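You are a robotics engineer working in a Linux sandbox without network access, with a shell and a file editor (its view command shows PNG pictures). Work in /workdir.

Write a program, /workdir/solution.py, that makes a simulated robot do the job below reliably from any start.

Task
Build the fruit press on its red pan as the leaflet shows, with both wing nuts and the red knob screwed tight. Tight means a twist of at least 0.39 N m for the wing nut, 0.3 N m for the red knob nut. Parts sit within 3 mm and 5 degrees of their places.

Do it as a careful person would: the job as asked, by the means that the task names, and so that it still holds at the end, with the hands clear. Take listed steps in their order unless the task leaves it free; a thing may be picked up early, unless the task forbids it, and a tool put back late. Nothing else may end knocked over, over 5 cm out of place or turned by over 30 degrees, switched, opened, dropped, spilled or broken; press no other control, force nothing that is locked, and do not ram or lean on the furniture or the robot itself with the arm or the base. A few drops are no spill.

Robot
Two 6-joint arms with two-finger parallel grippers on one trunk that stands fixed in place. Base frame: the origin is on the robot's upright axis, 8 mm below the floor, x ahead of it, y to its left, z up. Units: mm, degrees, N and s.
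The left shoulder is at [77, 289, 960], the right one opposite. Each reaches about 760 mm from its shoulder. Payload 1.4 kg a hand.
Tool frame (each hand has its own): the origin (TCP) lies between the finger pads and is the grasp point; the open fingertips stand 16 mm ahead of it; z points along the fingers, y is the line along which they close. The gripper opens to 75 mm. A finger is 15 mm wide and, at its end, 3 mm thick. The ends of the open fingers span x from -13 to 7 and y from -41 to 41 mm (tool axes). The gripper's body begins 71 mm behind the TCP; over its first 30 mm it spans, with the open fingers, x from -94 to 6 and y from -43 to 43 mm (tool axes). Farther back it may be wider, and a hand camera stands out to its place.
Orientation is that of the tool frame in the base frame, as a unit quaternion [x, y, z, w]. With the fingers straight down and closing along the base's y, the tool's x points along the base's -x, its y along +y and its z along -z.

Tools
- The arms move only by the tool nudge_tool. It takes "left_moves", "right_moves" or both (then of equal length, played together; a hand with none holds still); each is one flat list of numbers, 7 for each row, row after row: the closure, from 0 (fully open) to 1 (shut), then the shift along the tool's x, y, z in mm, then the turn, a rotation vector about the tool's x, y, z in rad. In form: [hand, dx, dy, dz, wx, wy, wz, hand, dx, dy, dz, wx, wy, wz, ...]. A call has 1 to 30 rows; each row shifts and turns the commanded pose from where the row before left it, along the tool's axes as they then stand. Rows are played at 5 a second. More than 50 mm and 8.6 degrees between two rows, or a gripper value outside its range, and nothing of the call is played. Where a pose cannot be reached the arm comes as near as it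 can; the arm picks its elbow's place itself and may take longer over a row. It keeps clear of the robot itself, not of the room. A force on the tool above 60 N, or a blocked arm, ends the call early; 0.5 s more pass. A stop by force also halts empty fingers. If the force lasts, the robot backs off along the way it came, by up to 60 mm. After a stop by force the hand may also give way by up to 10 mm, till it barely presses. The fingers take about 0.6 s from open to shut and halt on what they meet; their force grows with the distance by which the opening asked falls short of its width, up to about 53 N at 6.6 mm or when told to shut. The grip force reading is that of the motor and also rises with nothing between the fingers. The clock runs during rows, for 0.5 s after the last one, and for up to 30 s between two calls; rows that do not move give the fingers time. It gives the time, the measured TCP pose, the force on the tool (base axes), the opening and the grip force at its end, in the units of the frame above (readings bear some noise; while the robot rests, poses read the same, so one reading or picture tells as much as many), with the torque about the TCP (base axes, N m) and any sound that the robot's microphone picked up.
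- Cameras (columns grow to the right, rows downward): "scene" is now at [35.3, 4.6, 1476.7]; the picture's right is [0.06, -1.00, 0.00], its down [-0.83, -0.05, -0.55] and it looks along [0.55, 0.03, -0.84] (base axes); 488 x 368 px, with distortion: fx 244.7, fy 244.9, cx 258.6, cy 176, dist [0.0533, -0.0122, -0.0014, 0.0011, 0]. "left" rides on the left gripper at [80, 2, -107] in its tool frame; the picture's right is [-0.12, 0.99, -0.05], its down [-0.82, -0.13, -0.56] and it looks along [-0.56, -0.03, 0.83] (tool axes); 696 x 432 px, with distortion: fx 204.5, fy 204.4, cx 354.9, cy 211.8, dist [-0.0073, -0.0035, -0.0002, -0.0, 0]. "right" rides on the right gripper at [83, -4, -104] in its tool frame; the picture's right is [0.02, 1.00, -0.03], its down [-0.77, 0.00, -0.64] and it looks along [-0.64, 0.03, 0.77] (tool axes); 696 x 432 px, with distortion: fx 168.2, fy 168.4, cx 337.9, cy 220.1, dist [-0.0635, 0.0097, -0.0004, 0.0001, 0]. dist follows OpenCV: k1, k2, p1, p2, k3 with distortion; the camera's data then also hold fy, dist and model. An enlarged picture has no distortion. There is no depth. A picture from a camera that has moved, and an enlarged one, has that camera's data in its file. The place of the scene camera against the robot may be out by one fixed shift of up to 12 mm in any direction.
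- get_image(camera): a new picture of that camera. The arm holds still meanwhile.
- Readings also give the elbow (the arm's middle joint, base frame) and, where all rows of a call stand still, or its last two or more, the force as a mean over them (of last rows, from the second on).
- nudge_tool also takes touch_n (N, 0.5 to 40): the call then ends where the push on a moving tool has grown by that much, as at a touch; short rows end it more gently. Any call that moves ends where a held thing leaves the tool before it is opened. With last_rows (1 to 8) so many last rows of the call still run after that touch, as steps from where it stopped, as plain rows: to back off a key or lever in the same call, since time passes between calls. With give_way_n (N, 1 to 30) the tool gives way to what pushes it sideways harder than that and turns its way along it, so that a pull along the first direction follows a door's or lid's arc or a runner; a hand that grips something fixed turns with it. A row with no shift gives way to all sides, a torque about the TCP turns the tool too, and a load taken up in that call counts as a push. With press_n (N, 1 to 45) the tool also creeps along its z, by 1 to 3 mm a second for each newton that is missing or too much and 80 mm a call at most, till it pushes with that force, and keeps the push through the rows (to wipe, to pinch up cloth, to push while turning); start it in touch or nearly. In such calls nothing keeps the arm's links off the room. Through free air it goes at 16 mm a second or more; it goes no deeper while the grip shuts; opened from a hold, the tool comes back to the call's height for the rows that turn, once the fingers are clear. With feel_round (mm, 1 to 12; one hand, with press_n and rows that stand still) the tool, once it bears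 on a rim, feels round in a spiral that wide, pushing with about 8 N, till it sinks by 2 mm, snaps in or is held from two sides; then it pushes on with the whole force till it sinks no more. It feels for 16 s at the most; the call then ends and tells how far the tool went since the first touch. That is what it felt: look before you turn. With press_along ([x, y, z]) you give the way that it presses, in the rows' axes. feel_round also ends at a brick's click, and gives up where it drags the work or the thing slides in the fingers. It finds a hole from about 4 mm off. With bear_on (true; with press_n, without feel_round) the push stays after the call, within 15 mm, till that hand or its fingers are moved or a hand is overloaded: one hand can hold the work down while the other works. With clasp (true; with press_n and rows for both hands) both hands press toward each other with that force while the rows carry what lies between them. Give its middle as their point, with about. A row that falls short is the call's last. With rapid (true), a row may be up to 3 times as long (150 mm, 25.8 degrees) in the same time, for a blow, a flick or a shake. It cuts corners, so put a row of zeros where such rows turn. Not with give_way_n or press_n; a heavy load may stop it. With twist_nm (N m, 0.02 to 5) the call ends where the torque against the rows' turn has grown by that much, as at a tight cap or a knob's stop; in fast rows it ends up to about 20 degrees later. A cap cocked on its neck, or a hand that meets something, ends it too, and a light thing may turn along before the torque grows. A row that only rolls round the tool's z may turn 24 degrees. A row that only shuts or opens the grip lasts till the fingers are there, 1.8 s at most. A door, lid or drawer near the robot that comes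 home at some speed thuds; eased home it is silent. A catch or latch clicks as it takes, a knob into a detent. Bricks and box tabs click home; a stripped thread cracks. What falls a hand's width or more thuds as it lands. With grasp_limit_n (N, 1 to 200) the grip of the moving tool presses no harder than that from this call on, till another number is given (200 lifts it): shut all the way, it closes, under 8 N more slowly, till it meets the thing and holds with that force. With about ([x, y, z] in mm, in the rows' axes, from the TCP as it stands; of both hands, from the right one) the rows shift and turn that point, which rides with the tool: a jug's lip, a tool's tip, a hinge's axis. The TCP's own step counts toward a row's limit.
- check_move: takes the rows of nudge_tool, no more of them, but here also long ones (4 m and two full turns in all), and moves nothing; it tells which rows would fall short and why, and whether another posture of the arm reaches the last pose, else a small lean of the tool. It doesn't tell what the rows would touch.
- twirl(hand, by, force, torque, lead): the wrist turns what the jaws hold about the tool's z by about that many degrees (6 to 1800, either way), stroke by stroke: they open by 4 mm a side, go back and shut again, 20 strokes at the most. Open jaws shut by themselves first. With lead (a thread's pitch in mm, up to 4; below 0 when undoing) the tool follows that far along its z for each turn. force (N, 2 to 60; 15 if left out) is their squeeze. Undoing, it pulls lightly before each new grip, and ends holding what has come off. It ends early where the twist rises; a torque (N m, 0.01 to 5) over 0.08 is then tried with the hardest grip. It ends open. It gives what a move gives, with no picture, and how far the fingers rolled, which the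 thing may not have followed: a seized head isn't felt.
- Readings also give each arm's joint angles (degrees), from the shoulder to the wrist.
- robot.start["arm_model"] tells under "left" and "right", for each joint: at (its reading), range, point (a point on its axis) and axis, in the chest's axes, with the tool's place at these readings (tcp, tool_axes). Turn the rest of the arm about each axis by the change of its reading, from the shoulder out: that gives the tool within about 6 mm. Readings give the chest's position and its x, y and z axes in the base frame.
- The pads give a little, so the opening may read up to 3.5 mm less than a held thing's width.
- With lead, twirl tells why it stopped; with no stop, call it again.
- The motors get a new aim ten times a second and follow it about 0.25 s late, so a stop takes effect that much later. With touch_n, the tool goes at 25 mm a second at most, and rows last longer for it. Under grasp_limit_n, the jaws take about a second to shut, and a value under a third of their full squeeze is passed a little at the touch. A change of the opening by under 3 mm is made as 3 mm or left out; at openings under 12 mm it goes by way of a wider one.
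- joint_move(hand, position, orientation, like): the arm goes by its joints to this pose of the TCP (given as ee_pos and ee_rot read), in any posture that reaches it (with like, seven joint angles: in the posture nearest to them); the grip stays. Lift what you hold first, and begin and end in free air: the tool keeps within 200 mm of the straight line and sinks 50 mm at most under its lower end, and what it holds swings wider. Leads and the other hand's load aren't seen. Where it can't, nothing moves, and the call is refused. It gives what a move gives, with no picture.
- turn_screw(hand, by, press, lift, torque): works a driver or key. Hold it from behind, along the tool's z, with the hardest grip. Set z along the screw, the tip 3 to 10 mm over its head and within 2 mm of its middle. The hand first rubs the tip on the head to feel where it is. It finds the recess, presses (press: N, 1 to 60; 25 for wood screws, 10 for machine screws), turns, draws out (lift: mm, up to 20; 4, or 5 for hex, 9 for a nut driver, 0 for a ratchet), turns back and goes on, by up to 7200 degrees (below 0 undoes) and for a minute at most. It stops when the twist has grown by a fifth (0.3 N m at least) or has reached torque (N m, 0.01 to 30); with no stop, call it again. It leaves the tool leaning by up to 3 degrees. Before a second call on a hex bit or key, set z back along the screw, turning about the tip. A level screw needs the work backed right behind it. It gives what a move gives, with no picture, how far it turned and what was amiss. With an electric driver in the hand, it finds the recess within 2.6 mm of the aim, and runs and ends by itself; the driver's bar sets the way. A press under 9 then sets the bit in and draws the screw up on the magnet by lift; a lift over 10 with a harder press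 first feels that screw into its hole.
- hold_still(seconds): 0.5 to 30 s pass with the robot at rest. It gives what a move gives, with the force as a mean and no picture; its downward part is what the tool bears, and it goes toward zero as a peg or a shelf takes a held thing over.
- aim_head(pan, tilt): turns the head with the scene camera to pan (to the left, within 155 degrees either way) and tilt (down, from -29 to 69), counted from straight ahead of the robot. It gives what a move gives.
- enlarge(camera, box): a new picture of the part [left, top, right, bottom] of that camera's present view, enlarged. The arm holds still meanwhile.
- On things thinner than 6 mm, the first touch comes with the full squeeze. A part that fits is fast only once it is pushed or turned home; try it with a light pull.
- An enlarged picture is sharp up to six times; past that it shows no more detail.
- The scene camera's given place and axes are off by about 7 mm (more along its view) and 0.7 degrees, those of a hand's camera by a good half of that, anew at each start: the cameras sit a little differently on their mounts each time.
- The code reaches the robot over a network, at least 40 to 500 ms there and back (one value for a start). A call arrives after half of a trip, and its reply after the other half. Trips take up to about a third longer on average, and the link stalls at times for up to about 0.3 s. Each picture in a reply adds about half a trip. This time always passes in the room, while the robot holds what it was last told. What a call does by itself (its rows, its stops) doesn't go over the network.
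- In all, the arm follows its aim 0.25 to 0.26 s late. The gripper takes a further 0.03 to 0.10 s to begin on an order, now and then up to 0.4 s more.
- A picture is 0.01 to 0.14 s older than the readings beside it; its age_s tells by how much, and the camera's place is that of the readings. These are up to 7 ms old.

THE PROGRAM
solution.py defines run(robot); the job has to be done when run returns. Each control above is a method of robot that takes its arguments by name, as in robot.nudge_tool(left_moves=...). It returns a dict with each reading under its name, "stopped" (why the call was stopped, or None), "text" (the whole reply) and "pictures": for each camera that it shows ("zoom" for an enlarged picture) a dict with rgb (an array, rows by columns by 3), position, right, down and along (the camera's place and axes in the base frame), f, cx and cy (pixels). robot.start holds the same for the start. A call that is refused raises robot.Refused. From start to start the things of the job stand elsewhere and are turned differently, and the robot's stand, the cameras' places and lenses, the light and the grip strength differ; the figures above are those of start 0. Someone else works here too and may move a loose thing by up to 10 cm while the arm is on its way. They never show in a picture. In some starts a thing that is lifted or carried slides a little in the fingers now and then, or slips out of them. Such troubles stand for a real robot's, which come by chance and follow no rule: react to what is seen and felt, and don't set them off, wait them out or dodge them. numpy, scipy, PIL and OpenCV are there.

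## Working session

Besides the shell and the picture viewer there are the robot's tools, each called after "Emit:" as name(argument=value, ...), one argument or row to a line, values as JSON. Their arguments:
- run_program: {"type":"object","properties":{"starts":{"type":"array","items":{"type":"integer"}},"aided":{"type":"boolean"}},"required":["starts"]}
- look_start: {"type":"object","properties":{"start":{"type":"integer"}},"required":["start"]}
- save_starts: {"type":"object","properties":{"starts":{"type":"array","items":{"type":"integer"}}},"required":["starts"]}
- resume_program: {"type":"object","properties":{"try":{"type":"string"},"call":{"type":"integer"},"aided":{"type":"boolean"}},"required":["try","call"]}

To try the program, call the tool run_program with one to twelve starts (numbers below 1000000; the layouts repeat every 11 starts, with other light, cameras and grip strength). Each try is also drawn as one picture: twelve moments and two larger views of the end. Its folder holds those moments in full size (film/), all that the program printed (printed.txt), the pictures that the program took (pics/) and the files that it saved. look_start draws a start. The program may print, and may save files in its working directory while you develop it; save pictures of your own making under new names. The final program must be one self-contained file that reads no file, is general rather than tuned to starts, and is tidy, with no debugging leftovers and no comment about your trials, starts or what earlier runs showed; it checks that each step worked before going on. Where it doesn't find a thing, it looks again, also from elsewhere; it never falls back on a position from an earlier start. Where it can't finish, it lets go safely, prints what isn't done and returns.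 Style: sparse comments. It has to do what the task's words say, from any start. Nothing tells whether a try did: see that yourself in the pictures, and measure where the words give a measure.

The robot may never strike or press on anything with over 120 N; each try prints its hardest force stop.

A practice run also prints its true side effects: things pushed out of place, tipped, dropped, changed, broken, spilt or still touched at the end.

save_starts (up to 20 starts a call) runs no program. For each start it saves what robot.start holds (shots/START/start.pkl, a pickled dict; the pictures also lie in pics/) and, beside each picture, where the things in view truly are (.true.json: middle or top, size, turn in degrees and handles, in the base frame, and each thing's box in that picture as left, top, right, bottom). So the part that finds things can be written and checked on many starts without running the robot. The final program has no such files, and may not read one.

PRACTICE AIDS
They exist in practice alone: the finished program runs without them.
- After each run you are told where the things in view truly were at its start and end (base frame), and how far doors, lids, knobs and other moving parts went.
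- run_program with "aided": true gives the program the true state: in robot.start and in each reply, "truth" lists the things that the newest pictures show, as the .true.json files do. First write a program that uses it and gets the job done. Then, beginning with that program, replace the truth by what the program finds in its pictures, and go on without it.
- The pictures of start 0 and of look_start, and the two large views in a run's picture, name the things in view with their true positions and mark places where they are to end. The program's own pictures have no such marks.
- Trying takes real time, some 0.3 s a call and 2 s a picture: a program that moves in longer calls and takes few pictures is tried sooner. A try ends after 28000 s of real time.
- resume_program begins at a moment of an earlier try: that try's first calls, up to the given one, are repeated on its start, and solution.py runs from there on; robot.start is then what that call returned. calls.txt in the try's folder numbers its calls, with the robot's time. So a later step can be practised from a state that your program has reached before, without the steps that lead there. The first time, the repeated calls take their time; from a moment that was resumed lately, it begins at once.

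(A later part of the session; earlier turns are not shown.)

```bash
cd /workdir && cat src/plan.py
```

```text
CELL, CORNER, CELLS = 1.5, np.array([-90.0, -750.0]), np.array([720, 1000])
MARGINS = [1.5, 3, 4.5, 7.5, 12, 18, 30, 42]
CRAMP = np.array([12, 5, 2.2, 0.7, 0])
PAD = np.array([-0.75, 0, 9.1])
LEDGE, DETOUR, GAPE, RIM_GAPE = 16.0, 4.0, 16.0, 22.0
TILTS = np.radians(np.arange(-30, 91, 7.5))


class Relief:
    """The heights of everything on the table, widened by each of the margins."""

    def __init__(self, world, but=None, bare=None, more=()):
        heights, ledges = (np.full(CELLS, world.table + z, np.float32) for z in (TRAY, LEDGE))
        if bare is not None:
            corners = apply(bare, but.shape.corners)
            middle, radius = cv2.minEnclosingCircle(self.cells(corners)[:, ::-1].astype(np.float32))
            for ground in heights, ledges:
                cv2.circle(ground, np.int32(middle), int(radius + 22 / CELL), corners[:, 2].min(), -1)
        for point in world.clutter[np.argsort(world.clutter[:, 2])]:
            cv2.circle(heights, self.cells(point)[::-1], int(14 / CELL), point[2] + 4, -1)
        for shape, place in [(PLINTH, world.plinth), *world.blocks(but), *more]:
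            for solid in shape.solids:
                self.stamp(heights, solid, place)
        self.maps = []
        for step in np.diff([0, *MARGINS]) / CELL:
            disc = norm(np.moveaxis(np.mgrid[-step:step + 1, -step:step + 1], 0, -1)) < step + 0.3
            heights = cv2.dilate(heights, disc.astype(np.uint8))
            self.maps.append(heights.ravel())
            heights = np.maximum(heights, ledges)

    @staticmethod
    def cells(points):
        return np.clip(((points[..., :2] - CORNER) / CELL + 0.5).astype(np.int32), 0, CELLS - 1)

    def stamp(self, heights, solid, place):
        cells = self.cells(apply(place, solid.corners))
        window = tuple(slice(a, b + 1) for a, b in zip(cells.min(axis=0), cells.max(axis=0)))
        planes = solid.planes @ inv(place)
        rise = np.where(np.abs(planes[:, 2]) < 1e-4, 1e-4, planes[:, 2])
        z = (0.4 - (np.moveaxis(np.mgrid[window], 0, -1) * CELL + CORNER) @ planes[:, :2].T - planes[:, 3]) / rise
        top, bottom = z[..., rise > 0].min(axis=-1), z[..., rise < 0].max(axis=-1)
        heights[window] = np.maximum(heights[window], np.where(top > bottom, top - 0.4, 0))

    def excess(self, points, levels):
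        """For each level of margin, how far each set of points must rise to be clear."""
        cells = self.cells(points) @ [CELLS[1], 1]
        return np.array([(self.maps[level][cells] - points[..., 2]).max(axis=-1) for level in levels])

    def lift(self, arm, tools, points, levels):
        """The same for tool poses, with points that ride on the tool, and with the arm."""
        placed = points @ np.swapaxes(tools[:, :3, :3], 1, 2) + tools[:, None, :3, 3]
        return np.maximum(self.excess(placed, levels) + 1.5, self.excess(arm.links(tools), [-1]) + 44)


def hand_points(arm, opening):
    return np.vstack([arm.palm.skin] + [apply(at, shape.skin) for shape, at in jaws(np.eye(4), opening)])


def ajar(width):
    return max(width + 6, 12.5)


class Grasp(NamedTuple):
    """The tool in the part's frame once the jaws have shut, and before that, as they may turn the part."""
    tool: np.ndarray
    width: float
    approach: np.ndarray
    opening: float
    cost: float


class Hold(NamedTuple):
    """Where to pinch a part: the height of the fingertips, the width there, and the hand's azimuth in degrees."""
    low: float
    width: float
    cost: float = 0.0
    azimuth: float = 0.0
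    at: tuple = (0, 0)
    twist: float = 0.0


def band_holds(radius, width, depths):
    return [Hold(low, width, cost + abs(along) / 10, flat + side, turned([radius, along, 0], np.radians(flat))[:2])
            for flat in (45, 90, 135) for side in (-90, 90) for along in (-9, 0, 9) for low, cost in depths]


def stave_holds(low, cost):
    return ([Hold(low, 11, cost + abs(x) / 8, at=(x, 0)) for x in (-7, 0, 7)] +
            [Hold(low, 11, cost + 1 + abs(twist) / 7, twist=twist) for twist in (-36, -24, -12, 12, 24, 36)] +
            [Hold(low, 31.6, cost + 0.5, 90)])


HOLDS = {
    "ring": band_holds(52.2, 17.6, [(4, 0)]),
    "hoop": band_holds(60.55, 2.7, [(6, 0), (8, 0.7)]),
    "stave": stave_holds(72, 0) + stave_holds(80, 1) + [Hold(84, 11, 3), Hold(84, 31.6, 3, 90)],
    "long sleeve": [Hold(40, 17.5), Hold(47, 17.5, 0.7)],
    "short sleeve": [Hold(21, 17.5), Hold(28, 17.5, 0.7)],
    "plate": [Hold(100, 20.4), Hold(106, 20.4, 1)],
    "beam": [Hold(70, 11), Hold(70, 11, 0, 90), Hold(5, 31.4, 1)],
    "nut": [Hold(3, 18.8, abs(skew) / 9, skew) for skew in (-17, 0, 17)] +
           [Hold(10, 42, 3 + abs(skew) / 9, 90 + skew) for skew in (-15, 0, 15)],
    "handle": [Hold(2.6, 8.2, 0, azimuth, (24, 0)) for azimuth in (0, 180)],
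    "knob": [Hold(5, 29.5)],
}
TURNING_HOLDS = {"nut": [Hold(4, 18.8), Hold(10, 42)], "knob": [Hold(6, 29.5)]}


def grasp_at(hold, tilt, size):
    axes = leaning(np.radians(hold.azimuth), tilt)
    pad = np.r_[hold.at, hold.low] * size + UP * 6.4 * (np.cos(tilt) + abs(np.sin(tilt)))
    tool, width = pose(pad - axes @ PAD, axes), hold.width * size
    return Grasp(tool, width, upright([0, 0, 0], np.radians(hold.twist)) @ tool,
                 max(width + 11, 16) + 0.5 * abs(hold.twist), hold.cost + 1.5 * tilt ** 2)


def grasps(holds, size):
    return [grasp_at(hold, tilt, size) for hold, tilt in itertools.product(holds, TILTS)]


def twins(kind, shape):
    """The turns that leave a part looking the same."""
    count = SYMMETRY.get(kind, 24)
    spins = upright([0, 0, 0], np.arange(count) * 2 * np.pi / count)
    if kind in ("stave", "long sleeve", "short sleeve"):
        return np.vstack([spins, spins @ pose(UP * shape.corners[:, 2].max(), rot_x(np.pi))])
    return spins


def rate(arm, relief, tools, opening, rise, drop=0.0):
    """What it costs to come straight down by rise to each tool pose, and how far above it to let go."""
    cost, short = np.full(len(tools), np.inf), np.zeros(len(tools))
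    margin = np.minimum(arm.margin(tools), arm.margin(raised(tools, rise)) + 3)
    usable = np.flatnonzero((margin > 3) & (tools[:, 2, 2] < 0.1))
    points = hand_points(arm, opening)
    for some in np.array_split(usable, len(usable) // 100 + 1):
        lift = relief.lift(arm, tools[some], points, range(len(CRAMP))).clip(0)
        price = np.where(lift > drop, np.inf, CRAMP[:, None] + 3 * lift / (drop + 3))
        cost[some] = price.min(axis=0) + (18 - margin[some]).clip(0) ** 2 / 45
        short[some] = lift[price.argmin(axis=0), np.arange(len(some))]
    return cost, short


class Reach(NamedTuple):
    """For each of a list of grasps, the best way for an arm to hold a part at one place."""
    cost: np.ndarray
    part: np.ndarray
    short: np.ndarray


def reach(arm, relief, places, tools, openings, rise, drop=0.0):
    tools, openings = np.array(tools), np.array(openings)
    best = Reach(np.zeros(len(tools)), np.zeros(tools.shape), np.zeros(len(tools)))
    for opening in np.unique(openings):
        some = np.flatnonzero(openings == opening)
        rated = rate(arm, relief, (places @ tools[some, None]).reshape(-1, 4, 4), opening, rise, drop)
        cost, short = np.reshape(rated, (2, len(some), -1))
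        pick = np.arange(len(some)), cost.argmin(axis=1)
        best.cost[some], best.part[some], best.short[some] = cost[pick], places[pick[1]], short[pick]
    return best


class Move(NamedTuple):
    cost: float
    arm: Arm
    thing: Thing
    grasp: Grasp
    source: np.ndarray
    target: np.ndarray
    short: float


class Planner:
    """Chooses arm, grasp and part for one kind of part."""

    def __init__(self, rig, world, kind):
        self.arms, self.world = list(rig.arms.values()), world
        self.grasps, self.twins = grasps(HOLDS[kind], world.size), twins(kind, world.shapes[kind])

    def picks(self, relief, place):
        return {arm: reach(arm, relief, place @ self.twins, [g.approach for g in self.grasps],
                           [g.opening for g in self.grasps], 35) for arm in self.arms}

    def puts(self, relief, place, entry=20.0, drop=0.0):
        return {arm: reach(arm, relief, place @ self.twins, [g.tool for g in self.grasps],
                           [ajar(g.width) for g in self.grasps], entry + 15, drop) for arm in self.arms}

    def join(self, thing, picks, puts):
        total = np.array([picks[arm].cost + puts[arm].cost + [g.cost for g in self.grasps] for arm in self.arms])
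        which, k = np.unravel_index(total.argmin(), total.shape)
        arm = self.arms[which]
        return Move(total.min(), arm, thing, self.grasps[k], picks[arm].part[k], puts[arm].part[k], puts[arm].short[k])

    def stops(self, thing):
        """Free places where a part could be stood, each with the relief to judge it by."""
        for spot in free_spots(self.world, thing):
            relief = Relief(self.world, thing, pose(spot))
            for yaw in turns(thing.kind, 22.5):
                yield relief, upright(spot, yaw)

    def next_move(self, things, seat):
        """The best move towards the seat, and whether it ends there or at a stop where the grasp is changed."""
        puts = self.puts(Relief(self.world), self.world.pan.pose @ seat.place, seat.entry, seat.drop)
        picks = {thing: self.picks(Relief(self.world, thing, thing.pose), thing.pose) for thing in things}
        best = min((self.join(thing, picks[thing], puts) for thing in things), key=lambda move: move.cost)
        cost, direct = best.cost, True
        if cost > DETOUR + 3:
            thing = min(things, key=lambda t: min((r.cost + [g.cost for g in self.grasps]).min() for r in picks[t].values()))
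            for relief, place in self.stops(thing):
                first = self.join(thing, picks[thing], self.puts(relief, place))
                total = first.cost + DETOUR
                if total < cost and (total := total + self.join(thing, self.picks(relief, place), puts).cost) < cost:
                    best, cost, direct = first, total, False
        if not np.isfinite(cost):
            raise Trouble(f"no arm can bring a {seat.kind} to its place")
        return best, direct

    def order(self, group):
        """The seats in an order that leaves room for the fingers: the reverse of taking the easiest out first."""
        world, order = self.world, []
        standing = {Thing(seat.kind, world.shapes[seat.kind], world.pan.pose @ seat.place): seat for seat in group}

        def effort(thing):
            relief = Relief(world, more=[(other.shape, other.pose) for other in standing if other is not thing])
            puts = self.puts(relief, thing.pose, standing[thing].entry, standing[thing].drop)
            return min((r.cost + [g.cost for g in self.grasps]).min() for r in puts.values())

        while standing:
            order.insert(0, standing.pop(min(standing, key=effort)))
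        return order


class Sweep(NamedTuple):
    """How an arm turns a nut: the tilt of its fingers, and the azimuths between which they swing."""
    cost: float
    arm: Arm
    tilt: float
    low: float
    high: float


def best_sweep(arm, relief, kind, at, size):
    holds, step, sweeps = TURNING_HOLDS[kind], np.radians(5), []
    azimuths = np.arange(72) * step
    for tilt in TILTS[2:-1]:
        tools = upright(at, azimuths) @ grasp_at(holds[0], tilt, size).tool
        cost = rate(arm, relief, tools, holds[-1].width * size + GAPE, 30)[0] + 1.5 * tilt ** 2
        cost[np.isinf(rate(arm, relief, tools, holds[0].width * size, 0)[0])] = np.inf
        for count in (18, 36) if kind == "nut" else (10, 14, 18, 24, 30, 36):
            worst = ndimage.maximum_filter1d(cost, count + 1, mode="wrap")
            sweeps.append(Sweep(worst.min() + 70 / count, arm, tilt, *(worst.argmin() + np.array([-count, count]) / 2) * step))
    return min(sweeps, key=lambda sweep: sweep.cost)


def rim_grasps(size):
    """Tool poses in the pan's frame that pinch the straight parts of its rim."""
    spots = [upright([0, 0, 0], k * np.pi / 2) @ pose([out * size, along * size, 3.3], rot_y(lean))
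             for k, (out, half) in enumerate([(114.5, 33), (75.5, 72)] * 2) for along in (-half, half) for lean in (0, 0.1, 0.2)]
    return np.vstack([spots @ grasp_at(Hold(0, 0, 0, side), tilt, size).tool
                      for side in (-90, 90) for tilt in np.radians(np.arange(-15, 58, 3))])


def share_out(rig, world, thing):
    """Which arm holds the pan by its rim and how, and how the other turns the nut."""
    options, tools, at = [], world.pan.pose @ rim_grasps(world.size), (world.pan.pose @ thing.seat.place)[:3, 3]
    for holder, turner in itertools.permutations(rig.arms.values()):
        cost = rate(holder, Relief(world), tools, RIM_GAPE, 35)[0] + 15 * np.abs(tools[:, 2, 1])
        cost -= norm((tools @ [0, 0, -100, 1])[:, :2] - at[:2]) / 40
        for _ in range(4):
            k = cost.argmin()
            if np.isfinite(cost[k]):
                relief = Relief(world, thing, more=holder.blocks(tools[k]))
                sweep = best_sweep(turner, relief, thing.kind, at, world.size)
                options.append((cost[k] + sweep.cost, holder, inv(world.pan.pose) @ tools[k], sweep))
                cost[norm((tools - tools[k]) @ [0, 0, -100, 1]) < 30] = np.inf
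    if not np.isfinite(min([option[0] for option in options], default=np.inf)):
        raise Trouble(f"the arms can't both hold the pan and turn the {thing.kind}")
    return min(options, key=lambda option: option[0])[1:]


def free_spots(world, thing):
    """A few flat places, well apart and near the pan, with room for the part."""
    footprint = np.vstack([polygon(r, 0, 16) for r in np.linspace(0, norm(thing.shape.corners[:, :2]).max(), 5)])
    spots = world.flats[np.argsort(norm(world.flats - world.pan.at * [0.8, 0.3, 1]))]
    crowded = Relief(world, thing).excess((spots * [1, 1, 0] + UP * (world.table + LEDGE + 1))[:, None] + footprint, [6])[0] > 0
    chosen = []
    for spot in spots[~crowded]:
        if all(norm(spot - other) > 70 for other in chosen):
            chosen.append(spot)
    return chosen[:7]


def drawn_in(arm, tools):
    """The nearest poses that the arm can reach."""
    q = arm.posture(tools)[0]
    q += np.outer((JOINT_LOW[2] + arm.offset[2] - q[:, 2]).clip(0), [0, -0.5, 1, -0.5, 0, 0])
    return arm.base @ fk(arm.hand, q.clip(JOINT_LOW + arm.offset, JOINT_HIGH + arm.offset))


def route(arm, relief, start, end, points, level=5):
    """Rows that go up from one tool pose, over everything, and down to another."""
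    columns = []
    for tool in start, end:
        stack = drawn_in(arm, raised(tool, np.arange(0, 330, 15)))
        tight, free = relief.lift(arm, stack, points, [0, level])
        blocked = (tight > 0) & (norm(stack[:, :2, 3] - tool[:2, 3]) > 1.5)
        stack = stack[:np.argmax(np.r_[False, blocked[1:], True])]
        columns.append([stack[:k + 1] for k in np.flatnonzero(free[:len(stack)] < -1.5 * level)[::-1][::2]])
    detours = [(a, b, bow) for a, b in itertools.product(*columns) for bow in (0, 0.15, 0.3, 0.5)]
    along = np.linspace(0, 1, 45)[:, None]
    for up, down, bow in sorted(detours, key=lambda d: len(d[0]) + len(d[1]) + 20 * d[2]):
        hump = np.array([0, -bow, bow / 3, 0, 0, 0])
        path = lambda a, b, s: a + s * (b - a) + 4 * s * (1 - s) * hump
        tools = arm.base @ fk(arm.hand, path(arm.posture(up[-1])[0], arm.posture(down[-1])[0], along))
        if relief.lift(arm, tools, points, [level]).max() < -1.5 * level:
            up, down = [np.array([arm.joints_for(tool) for tool in column]) for column in ([start, *up[1:]], [end, *down[1:]])]
            return arm.through(up) + arm.rows(functools.partial(path, up[-1], down[-1])) + arm.through(down[::-1])
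    if level > 2:
        return route(arm, relief, start, end, points, level - 1)
    raise Trouble("there is no clear way for the arm")


def lookout(arm, world):
    """A tool pose to one side, above everything, from which the hand's camera sees the press."""
    press = world.pan.at + 90 * UP
    spots = [[x, np.clip(press[1] - SIDE[arm.hand] * aside, -600, 600), world.table + 310]
             for x in (240, 290, 340) for aside in (380, 440)]
    tools = np.array([pose(spot, leaning(SIDE[arm.hand] * azimuth, tilt)) for spot in spots
                      for azimuth in np.radians(np.arange(10, 90, 8)) for tilt in np.radians([35, 43, 51, 59])])
    seen = unit((inv(tools) @ np.r_[press, 1])[:, :3] - arm.mount[:3, 3])
    return tools[np.argmin(norm(seen - unit([-0.35, 0, 1])) + (10 - arm.margin(tools)).clip(0))]


class Seat(NamedTuple):
    """Where a part belongs in the pan's frame, how far above that it enters, and from how high it may be let go."""
    kind: str
    place: np.ndarray
    entry: float
    drop: float


def seats(size):
    def seat(kind, x, z, top, drop, turn=0.0, yaw=0.0):
        return Seat(kind, upright([0, 0, 0], turn) @ upright([x * size, 0, z * size], yaw), (top - z) * size, drop)

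    return [[seat("ring", 0, 0, ROD_TOP, 6)],
            [seat("stave", 52.2, 3, 16.3, 6, k * np.pi / 4, np.pi / 2) for k in range(8)],
            [seat("long sleeve", x, 10.6, ROD_TOP, 45) for x in (-ROD, ROD)],
            [seat("hoop", 0, 71.9, ROD_TOP, 23)],
            [seat("plate", 0, 0, 96, 3)],
            [seat("short sleeve", x, 89, ROD_TOP, 10) for x in (-ROD, ROD)],
            [seat("beam", 0, 132.4, ROD_TOP, 3)],
            [seat("nut", x, 146.4, ROD_TOP, 2) for x in (-ROD, ROD)],
            [seat("handle", 0, 200.7, 224.4, 2)],
            [seat("knob", 0, 213.1, 224.4, 2)]]
```

```bash
cd /workdir && cat src/job.py
```

```text
CAMERAS = ("scene", *SIDE)
HOVER = 8.0
THREAD = {"nut": 5.0, "knob": 5.0}
FLAT = [5, 5, 0.01, 0.0001, 0.0001, 0.05]


class Eyes:
    """Everything that is found out by looking."""

    def __init__(self, rig, world):
        self.rig, self.world = rig, world

    def overview(self):
        return mosaic(self.rig, np.vstack([oblong(230, 850, -600, 600, self.world.table + z) for z in (0, 90)]), 950)

    def survey(self):
        rig, world = self.rig, self.world
        shots, scene = tour(rig), self.overview()
        world.clutter = calibrate(rig, shots, scene)
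        for arm, _, _, view in shots:
            tool = view.pose @ inv(arm.mount)
            view.blocks = jaws(tool, arm.width) + [(arm.palm, tool)]
        views = [scene] + [view for _, _, _, view in shots]
        world.find_plinth(views)
        for view in views:
            view.blocks.append((PLINTH, world.plinth))
        world.find_pan(scene, views)
        rig.rebase(world.level(views))
        for kinds in ALIKE[:3]:
            world.find(kinds, views, BENCH, 0.4)
        rig.rebase(world.level(views))
        for least, spare in (0.47, 5), (0.3, 25):
            for kinds in ALIKE:
                world.find(kinds, views, BENCH, least, spare)
        world.tidy()
        world.find_flats(scene)

    def look(self, points, names=CAMERAS):
        """Enlarged views of the points from those cameras that face them."""
        rig, views = self.rig, []
        blocks = [(PLINTH, self.world.plinth)] + [block for arm in rig.arms.values() for block in arm.blocks()]
        for name in names:
            x, y, depth = apply(inv(rig.camera(name)), points.mean(axis=0))
            if np.all(np.abs([x, y]) * rig.lens[name]["f"] < 0.6 * depth * np.array(rig.lens[name]["size"])):
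                views.append(enlarged(rig, name, *box_around(rig, name, points, 6)))
                views[-1].blocks = blocks
        return views

    def anchor(self, views):
        """Follows the press if it has moved, and corrects each view so that the press fits it."""
        world = self.world
        press, blocks, place = world.press(), world.blocks(*world.built()), world.pan.pose
        places = [place @ upright([0, 0, 0], yaw) for yaw in np.radians([0, -2, 2, -4, 4])]
        starts = [place, *hunches(press, places, views, 1.5, 10, 2, blocks)]
        fit = likeliest(press, starts, views, FLAT, blocks, widths=(2, 1.2, 0.7))
        if norm(gap(fit.pose, place) * [1, 1, 1, 0, 0, 90]) > 1.6 and merit(fit) > 0.2:
            world.move_press(place := fit.pose)
        for view in views:
            seen = refine(press, place, [view], [0.8] * 3 + [0.004] * 3, blocks, (2.5, 1.5, 0.8, 0.5), view.pose)
            view.pose = place @ inv(seen.pose) @ view.pose
        return fit

    def in_hand(self, arm, thing, views):
        """Where a held part is; it can only have slid and turned between the pads."""
        frame, blocks = arm.tool() @ pose(PAD), self.world.blocks(thing)
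        step = 2.5 / norm(thing.corners() - frame[:3, 3]).max()
        places = frame @ pose(r=rot_y(np.arange(-5, 6) * step)) @ inv(frame) @ thing.pose
        starts = [*raised(thing.pose, [0, -2.5, -5]), *hunches(thing.shape, places, views, 1.2, 10, 3, blocks, frame[:3, ::2].T)]
        return likeliest(thing.shape, starts, views, [3, 1.5, 3, 0.03, 0.06, 0.03], blocks, frame=frame)

    def standing(self, thing, views):
        """Where a part stands that should be within a few millimetres of its last place."""
        blocks, step = self.world.blocks(thing), 2 / norm((thing.corners() - thing.at)[:, :2]).max()
        places = [nudged(thing.pose, np.r_[0, 0, 0, 0, 0, k * step]) for k in ((0, -1, 1) if thing.kind in SYMMETRY else (0,))]
        starts = [thing.pose, *hunches(thing.shape, places, views, 1.2, 5, 2, blocks)]
        return likeliest(thing.shape, starts, views, [2, 2, 0.7, 0.004, 0.004, 0.1 if len(places) > 1 else 1e-4], blocks)

    def seated(self, thing, spot, names=CAMERAS):
        """Where a part is that should have slid down to a spot on the press."""
        place, own = self.world.pan.pose @ spot, inv(self.world.pan.pose) @ thing.pose
        views = self.look(np.vstack([apply(place, thing.shape.corners) + z * UP for z in (-15, 25)]), names)
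        self.anchor(views)
        place, blocks = self.world.pan.pose @ spot, self.world.blocks(thing)
        starts = raised(place, np.arange(2.5, 26, 2.5))
        if thing.kind == "nut":
            places = (raised(place, np.arange(-1, 9, 1.5))[:, None] @ upright([0, 0, 0], turns("nut", 6))).reshape(-1, 4, 4)
            starts = places[np.argsort(-scan(thing.shape, places, views, 1.0, 1).max(axis=(1, 2)))[:6]]
        return likeliest(thing.shape, [self.world.pan.pose @ own, *starts], views,
                         [0.5, 0.5, 2, 0.02, 0.02, 0.1 if thing.kind == "nut" else 0.02], blocks)


class Job:
    def __init__(self, robot):
        self.rig, self.world = Rig(robot), World()
        self.eyes = Eyes(self.rig, self.world)
        self.move = self.grip = self.spot = None

    def target(self, height=0.0):
        return raised(self.world.pan.pose @ self.spot, height)

    def tips(self, height):
        """Where the points of the held part should be that have to find their way in."""
        two = self.move.thing.kind in ("ring", "hoop", "beam")
        return apply(self.target(height), [[-ROD, 0, 0], [ROD, 0, 0]] if two else [[0, 0, 0]])

    def check(self, stopped):
        """After a motion: follows the held part, and complains if it is gone or the arm was stopped."""
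        if self.move:
            arm, thing = self.move.arm, self.move.thing
            thing.pose = arm.tool() @ inv(self.grip)
            if not -5 < arm.width - self.move.grasp.width < 3.5:
                raise Trouble(f"the {thing.kind} is not in the fingers as it should be")
        if stopped:
            raise Trouble(f"the arm was stopped ({stopped})")

    def travel(self, arm, target, more=()):
        points, load = hand_points(arm, max(arm.width, 75 * (1 - arm.closure))), None
        if self.move and self.move.arm is arm:
            load = self.move.thing
            points = np.vstack([points, apply(inv(self.grip), load.shape.skin)])
        rows = route(arm, Relief(self.world, load, more=more), arm.true_pose(arm.wish), target, points)
        arm.goal = target
        self.check(arm.run(rows))

    def stand_by(self, *but):
        for arm in self.rig.arms.values():
            target = lookout(arm, self.world)
            if arm not in but and norm(gap(target, arm.tool())[:3]) > 70:
                self.travel(arm, target)
                arm.open_to(75)

    def descend(self, arm, target, height):
        """Brings the open fingers straight down to a pose."""
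        arm.settle(raised(target, height), 1.5)
        arm.trim()
        self.check(arm.glide(raised(target, 3), 10))
        arm.trim()
        self.check(arm.glide(target, 2))

    def pick(self, move):
        arm, thing, grasp = move.arm, move.thing, move.grasp
        self.stand_by(arm)
        thing.pose = move.source
        height = thing.corners()[:, 2].max() - apply(thing.pose @ grasp.approach, PAD)[2] + 20
        arm.open_to(grasp.opening)
        self.travel(arm, raised(thing.pose, height) @ grasp.approach)
        around = np.vstack([thing.corners() + shift for shift in 10 * polygon(1, 0, 4)])
        fit = self.eyes.standing(thing, self.eyes.look(around, (arm.hand, "scene")))
        if merit(fit) < 0.2:
            raise Trouble(f"the {thing.kind} is no longer where it was")
        thing.pose = fit.pose
        self.descend(arm, thing.pose @ grasp.approach, height)
        arm.open_to(0, 2)
        slip = arm.miss() @ arm.goal[:3, :3] * [1, 0, 1]
        self.move, self.grip, self.spot = move, grasp.tool @ pose(-slip), inv(self.world.pan.pose) @ move.target
        self.check(None)

    def sight(self, anchored=True):
        """Measures how the part sits in the hand."""
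        arm, thing = self.move.arm, self.move.thing
        self.check(None)
        views = self.eyes.look(np.vstack([thing.corners() + shift for shift in [*polygon(12, -25, 4), 5 * UP]]))
        if anchored:
            self.eyes.anchor(views)
        fit = self.eyes.in_hand(arm, thing, views)
        if merit(fit) < 0.15:
            raise Trouble(f"the {thing.kind} can't be seen in the fingers")
        change = norm(apply(fit.pose, thing.shape.corners) - thing.corners()).max()
        thing.pose, self.grip = fit.pose, inv(fit.pose) @ arm.tool()
        return change

    def sink(self, height, speed, within):
        """Lowers the part to a height above its target, shaking it if it hangs; tells whether it got there."""
        arm, tips = self.move.arm, self.tips(height)
        self.check(arm.glide(self.target(height) @ self.grip, speed))
        if -arm.miss(tips)[:, 2].min() > within:
            self.check(arm.shake(tips.mean(axis=0), 4))
        return -arm.miss(tips)[:, 2].min() < within

    def aim(self, height, within=0.8):
        """Holds the part over its target."""
        self.move.arm.settle(self.target(height) @ self.grip, within, self.tips(height))

    def let_go(self):
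        arm, thing, width = self.move.arm, self.move.thing, self.move.grasp.width
        self.move = None
        arm.open_to(ajar(width), 1)
        depth = thing.corners()[:, 2].max() - apply(arm.tool(), PAD)[2]
        self.check(arm.glide(drawn_in(arm, raised(arm.goal, [depth + 22]))[0], 10))

    def put_down(self):
        """Stands the part on the table."""
        move = self.move
        self.travel(move.arm, self.target(25) @ self.grip)
        self.sight(False)
        self.aim(12, 2)
        self.sink(-2.5, 4, 15)
        self.let_go()
        move.thing.pose = move.target

    def insert(self, seat):
        move = self.move
        self.travel(move.arm, self.target(seat.entry + HOVER + 6) @ self.grip)
        height = max(seat.entry - 10, move.short, THREAD.get(seat.kind, 0))
        for probe in np.vstack([np.zeros((2, 3)), polygon(2, 0, 6)[[0, 3, 1, 4, 2, 5]]]):
            if self.sight() > 4:
                self.aim(seat.entry + HOVER, 2)
                self.sight()
            self.grip = pose(probe) @ self.grip
            self.aim(seat.entry + HOVER)
            if self.sink(height, 4, 5):
                break
            self.sink(seat.entry + HOVER, 8, 15)
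        else:
            raise Trouble(f"the {seat.kind} doesn't go in")
        end = THREAD.get(seat.kind, move.short if move.short > 0.5 else -1.5)
        for height in np.linspace(height, end, int((height - end) / 40) + 2)[1:]:
            if not self.sink(height, 10, 6):
                raise Trouble(f"the {seat.kind} is stuck")
        self.let_go()

    def fill(self, planner, seat):
        while True:
            move, direct = planner.next_move([thing for thing in self.world.of(seat.kind) if not thing.seat], seat)
            self.pick(move)
            if direct:
                break
            self.put_down()
        self.insert(seat)
        move.thing.pose = self.target()
        fit = self.eyes.seated(move.thing, self.spot)
        move.thing.pose, move.thing.seat = fit.pose, seat
```

```bash
cd /workdir && cat src/screw.py; cat tmp/t12.py; cat dev/hook.py; cat dev/lg.sh
```

```text
PITCH = 1.25
TIGHT = {"nut": 0.62, "knob": 0.52}
SNUG = 0.15
QUARTER = np.pi / 2


class Screwing:
    """One hand holds the pan while the other turns a nut down, stroke by stroke."""

    def __init__(self, job, thing):
        self.job, self.world, self.thing = job, job.world, thing
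        self.holder, self.rim, self.sweep = share_out(job.rig, job.world, thing)
        self.arm = self.sweep.arm
        self.grasps = [grasp_at(hold, self.sweep.tilt, job.world.size) for hold in TURNING_HOLDS[thing.kind]]
        self.azimuth, self.grasp = self.next_grip()
        self.gape, self.idle, self.snug = self.grasps[-1].width + GAPE, [0.0], False

    def next_grip(self):
        """Where the next stroke begins; a wing nut is taken by its hub or, a quarter turn on, by its wing tips."""
        if self.thing.kind != "nut":
            return self.sweep.high, self.grasps[0]
        quarters, rest = divmod(self.sweep.high + 0.08 - yaw_of(self.thing.pose), QUARTER)
        return self.sweep.high - max(rest - 0.08, 0), self.grasps[int(quarters) % 2]

    def tool(self):
        return upright(self.thing.at, self.azimuth) @ self.grasp.tool

    def swing(self, azimuth, rest=1, **options):
        """Swings the hand round the nut."""
        arm, angle, axis = self.arm, azimuth - self.azimuth, pose(self.thing.at)
        self.azimuth = azimuth
        back = lambda s: axis @ upright([0, 0, 0], (s - 1) * angle) @ inv(axis) @ self.tool()
        stray = gap(arm.goal, back(0))
        arm.goal = self.tool()
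        return arm.run(arm.rows(lambda s: arm.joints_for(nudged(back(s), (1 - s) * stray)), turn=0.128), rest, **options)

    def follow(self):
        """The shut jaws tell where the nut is and how far it has turned."""
        tool = self.arm.tool()
        across = unit(tool[:3, 1] * [1, 1, 0])
        return (apply(tool, PAD) - self.thing.at) @ across * across, wrap(np.arctan2(-across[0], across[1]) - self.azimuth)

    def twist(self):
        arm = self.arm
        return arm.torque[2] + np.cross(arm.tool()[:3, 3] - self.thing.at, arm.force)[2] / 1000

    def tightness(self):
        return self.twist() - np.clip(np.median(self.idle), 0, 0.2)

    def look(self):
        fit = self.job.eyes.seated(self.thing, self.thing.seat.place, ("scene", self.arm.hand))
        if merit(fit) < 0.2:
            raise Trouble(f"the {self.thing.kind} can't be seen on its thread")
        self.thing.pose = upright(fit.pose[:3, 3], yaw_of(fit.pose))

    def take_places(self):
        """Puts one pair of open fingers astride the pan's rim and the other around the nut."""
        job, holder, arm, rim = self.job, self.holder, self.arm, self.world.pan.pose @ self.rim
        job.stand_by(holder)
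        holder.open_to(RIM_GAPE)
        job.travel(holder, raised(rim, 25))
        job.descend(holder, rim, 25)
        arm.open_to(self.gape)
        job.travel(arm, raised(self.tool(), 28), holder.blocks())
        self.look()
        job.descend(arm, self.tool(), 22)

    def leave(self):
        job, holder, arm = self.job, self.holder, self.arm
        job.check(arm.glide(drawn_in(arm, raised(arm.goal, [35]))[0], 10))
        job.travel(arm, lookout(arm, self.world), holder.blocks())
        job.check(holder.glide(raised(holder.goal, 25), 10, opening=RIM_GAPE))

    def gripped(self):
        return abs(self.arm.width + 0.5 - self.grasp.width) < 3.5

    def run_down(self):
        """Turns the nut to the end of the stroke; tells whether it began to bind."""
        if self.swing(self.sweep.low, 2, opening=0, twist_nm=0.25):
            self.azimuth += self.follow()[1]
            return True
        self.idle.append(self.twist())
        return self.tightness() > SNUG

    def tighten(self):
        """Holds the pan and turns on by small steps, to the end of the stroke at most; tells whether the nut is tight."""
        if self.holder.closure < 1:
            self.holder.open_to(0, 1)
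        if not 1.5 < self.holder.width < 9:
            raise Trouble("the fingers have missed the pan's rim")
        self.arm.open_to(0, 1)
        missing = TIGHT[self.thing.kind]
        while self.gripped() and missing > 0 and self.azimuth > self.sweep.low:
            self.job.check(self.swing(max(self.sweep.low, self.azimuth - np.clip(missing / 2, 0.06, 0.2)), 3))
            missing = TIGHT[self.thing.kind] - self.tightness()
        return missing <= 0

    def stroke(self):
        """Takes the nut anew and turns it; tells whether it is tight."""
        thing = self.thing
        start, self.grasp = self.next_grip()
        self.job.check(self.swing(start, opening=self.gape))
        self.arm.trim()
        self.snug = self.snug or self.run_down()
        tight = self.snug and self.tighten()
        self.snug = self.snug and self.tightness() > SNUG / 2
        shift, lag = self.follow()
        self.azimuth, self.arm.goal = self.azimuth + lag, self.arm.tool()
        angle, sure = self.azimuth - start, self.gripped()
        thing.pose = nudged(thing.pose, sure * np.r_[0.7 * shift + UP * PITCH * angle / (2 * np.pi), 0, 0, angle])
        if self.snug:
            self.swing(self.azimuth)
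        return tight and sure

    def run(self):
        self.take_places()
        for count in range(1, 60):
            tight = self.stroke()
            if tight or not self.gripped() or count % 6 == 0:
                self.arm.open_to(self.gape, 1)
                self.look()
            if tight:
                break
        self.leave()
def run(robot):
    job=begin(robot); w=job.world
    try:
        if not w.things: job.eyes.survey(); save(job)
        for group in seats(w.size):
            kind=group[0].kind; P=Planner(job.rig,w,kind)
            group=[s for s in group if not any(t.seat and np.allclose(t.seat.place,s.place) for t in w.of(kind))]
            for seat in P.order(group):
                job.fill(P,seat); save(job)
                if kind in TIGHT:
                    Screwing(job,[t for t in w.of(kind) if t.seat is seat][0]).run(); save(job)
        job.stand_by()
    except Exception as e:
        log(traceback.format_exc()); print(repr(e)); save(job)
import pickle, time, traceback, os
np.set_printoptions(precision=1, suppress=True, linewidth=220)
LOG = open('log.txt', 'w', buffering=1); T0 = time.time()
class Spy:
    def __init__(s, robot, n=0): s._r, s.start, s.Refused, s.n, s.t, s.truth = robot, robot.start, robot.Refused, n, 0, None
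    def __getattr__(s, name):
        def call(**k):
            r = getattr(s._r, name)(**k); s.n += 1; s.t = r.get('time_s', s.t); s.last = r
            if r.get('truth'): s.truth = r['truth']
            extra = [l for l in r['text'].split('\n') if not l.startswith(('time_s', 'left_', 'right_', 'chest', 'head pan', 'left joints', 'right joints', 'truth'))]
            if name not in ('enlarge', 'get_image') and (r.get('stopped') or extra): log('  !!', name, r.get('stopped'), str(extra)[:300])
            return r
        return call
SPY = None
def log(*a): print(f'{SPY.n:4d} {SPY.t:5.0f} {time.time()-T0:5.0f}', *a, file=LOG)
def pg(a, b):
    g = gap(a, b); return f'{g[:3]}{np.degrees(g[3:])}'
def after(cls, name, fn):
    old = getattr(cls, name)
    def new(s, *a, **k):
        r = old(s, *a, **k); fn(s, r, *a); return r
    setattr(cls, name, new)
def vd(v): return dict(jpg=cv2.imencode('.jpg', v.rgb, [1, 93])[1], f=v.f, centre=v.centre, pose=v.pose)
def state(job):
    w, rig = job.world, job.rig; m = job.move
    return dict(n=SPY.n, scene=rig.scene, lens=rig.lens, arms={h: {k: v for k, v in a.__dict__.items() if k not in ('rig', 'palm')} for h, a in rig.arms.items()},
        world={k: getattr(w, k) for k in ('size', 'table', 'clutter', 'flats', 'plinth')}, things=[(t.kind, t.pose, t.seat and tuple(t.seat)) for t in w.things], grip=job.grip, spot=job.spot,
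        move=m and (m.cost, m.arm.hand, w.things.index(m.thing), tuple(m.grasp), *m[4:]))
def save(job, tag=''):
    pickle.dump(state(job), open(f'state{SPY.n}.pkl', 'wb')); log('STATE', SPY.n, tag)
def restore(robot, S):
    job = Job.__new__(Job); rig = job.rig = Rig.__new__(Rig); w = job.world = World(); rig.robot, rig.scene, rig.lens, rig.arms, rig.reply = robot, S['scene'], S['lens'], {}, None
    for h, d in S['arms'].items():
        a = rig.arms[h] = Arm.__new__(Arm); a.__dict__.update(d); a.rig = rig; a.palm = palm_shape(a.mount[:3, 3])
    w.__dict__.update(S['world']); w.resize(w.size)
    for k, p, s in S['things']:
        t = Thing(k, w.shapes[k], p); w.things.append(t)
        t.seat = s and min((x for g in seats(w.size) for x in g if x.kind == k), key=lambda x: norm(x.place[:3, 3] - s[1][:3, 3]))
    m = S['move']; job.move = m and Move(m[0], rig.arms[m[1]], w.things[m[2]], Grasp(*m[3]), *m[4:]); job.grip = S['grip']; job.spot = S.get('spot'); job.eyes = Eyes(rig, w)
    return job
JOB = None; VIEWS = []
def keep(tag, thing, fit):
    pickle.dump(dict(views=[vd(v) for v in VIEWS], state=state(JOB), thing=JOB.world.things.index(thing), fit=tuple(fit), truth=SPY.truth), open(f'look{SPY.n}_{tag}.pkl', 'wb'))
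def qual(fit): return f'q{fit.quality:.2f} s{fit.seen:.1f}'
def _look(s, r, *a): VIEWS[:] = r
after(Eyes, 'look', _look)
after(Eyes, 'survey', lambda s, r: log('survey size %.3f' % s.world.size, len(s.world.things), ' '.join(f'{t.kind[:3]}{merit(t.fit):.2f}' for t in s.world.things if hasattr(t, 'fit'))))
after(Eyes, 'anchor', lambda s, r, v: log('    anchor', qual(r), pg(r.pose, s.world.pan.pose)))
after(World, 'move_press', lambda s, r, p: log('    PRESS MOVED', p[:3, 3], np.degrees(yaw_of(p)).round(1)))
after(Eyes, 'in_hand', lambda s, r, a, t, v: (log('    in_hand', qual(r), pg(inv(a.tool()) @ r.pose, inv(a.tool()) @ t.pose)), keep('hand', t, r)))
after(Eyes, 'standing', lambda s, r, t, *a: (log('    standing', qual(r), pg(r.pose, t.pose)), keep('stand', t, r)))
after(Eyes, 'seated', lambda s, r, t, p, *a: (log('  SEATED', t.kind, qual(r), pg(inv(s.world.pan.pose) @ r.pose, p)), keep('seat', t, r)))
after(Planner, 'next_move', lambda s, r, *a: log('MOVE', r[0].thing.kind, r[0].thing.at, r[0].arm.hand, 'direct' if r[1] else 'STAGE', f'cost {r[0].cost:.1f} tilt {np.degrees(np.arcsin(-r[0].grasp.tool[2,0])):.0f} w {r[0].grasp.width:.1f} short {r[0].short:.1f}'))
after(Job, 'pick', lambda s, r, m: log('    gripped', m.arm.width, m.arm.miss(), m.arm.force))
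after(Job, 'aim', lambda s, r, *a: log('    aimed', s.move.arm.miss(), s.move.arm.force))
after(Job, 'sink', lambda s, r, h, *a: log(f'    sink {h:.1f}', s.move.arm.miss(), s.move.arm.force, s.move.arm.width))
after(Arm, 'shake', lambda s, r, *a: log('    SHAKEN'))
def tr(name): return [(t['centre'], t.get('yaw')) for t in SPY.truth or [] if name in t['name']]
after(Screwing, '__init__', lambda s, r, *a: log('SCREW', s.thing.kind, s.arm.hand, np.degrees(s.sweep[2:])))
after(Job, 'descend', lambda s, r, a, *k: log('    descended', pg(a.goal, a.tool()), a.force))
after(Screwing, 'tighten', lambda s, r: log('    held', s.holder.width, pg(s.holder.goal, s.holder.tool()), s.holder.force))
after(Screwing, 'swing', lambda s, r, *a: log(f'    swing {np.degrees(s.azimuth):.0f}', pg(s.arm.goal, s.arm.tool()), s.arm.force, f'tw {s.twist():.2f} w', s.arm.width, 'H', gap(s.holder.goal, s.holder.tool())[[0, 1, 5]] * [1, 1, 57.3]))
after(Screwing, 'stroke', lambda s, r, *a: log('  STROKE', r, pg(inv(s.world.pan.pose) @ s.thing.pose, s.thing.seat.place)))
after(Screwing, 'look', lambda s, r: log('    pan', tr('pan')))
def begin(robot, resume=None):
    global SPY, JOB
    import glob
    S = resume and pickle.load(open(resume, 'rb'))
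    if not S and robot.start['time_s'] > 1:
        Q = {h: fused_joints(h, robot.start) for h in SIDE}
        A = [pickle.load(open(p, 'rb')) for p in sorted(glob.glob('/workdir/runs/*/state*.pkl'), reverse=True)]
        D = [max(np.abs(a['q'] - Q[h]).max() for h, a in S['arms'].items()) for S in A]; S = A[np.argmin(D)]
        print('state', S['n'], min(D)); assert min(D) < 0.01
    SPY = Spy(robot, S['n'] if S else 0)
    JOB = restore(SPY, S) if S else Job(SPY)
    return JOB
cut -c1-135 /workdir/runs/$1/log.txt | grep -v "anchor\|STROKE F\|w [56][0-9]\.\|w 4[5-7]\.\| pan \[" | awk '{ if ($0 ~ /tw -?0\.0/) n++; else {if (n) print "   ... " n " free"; n=0; print}}'
```

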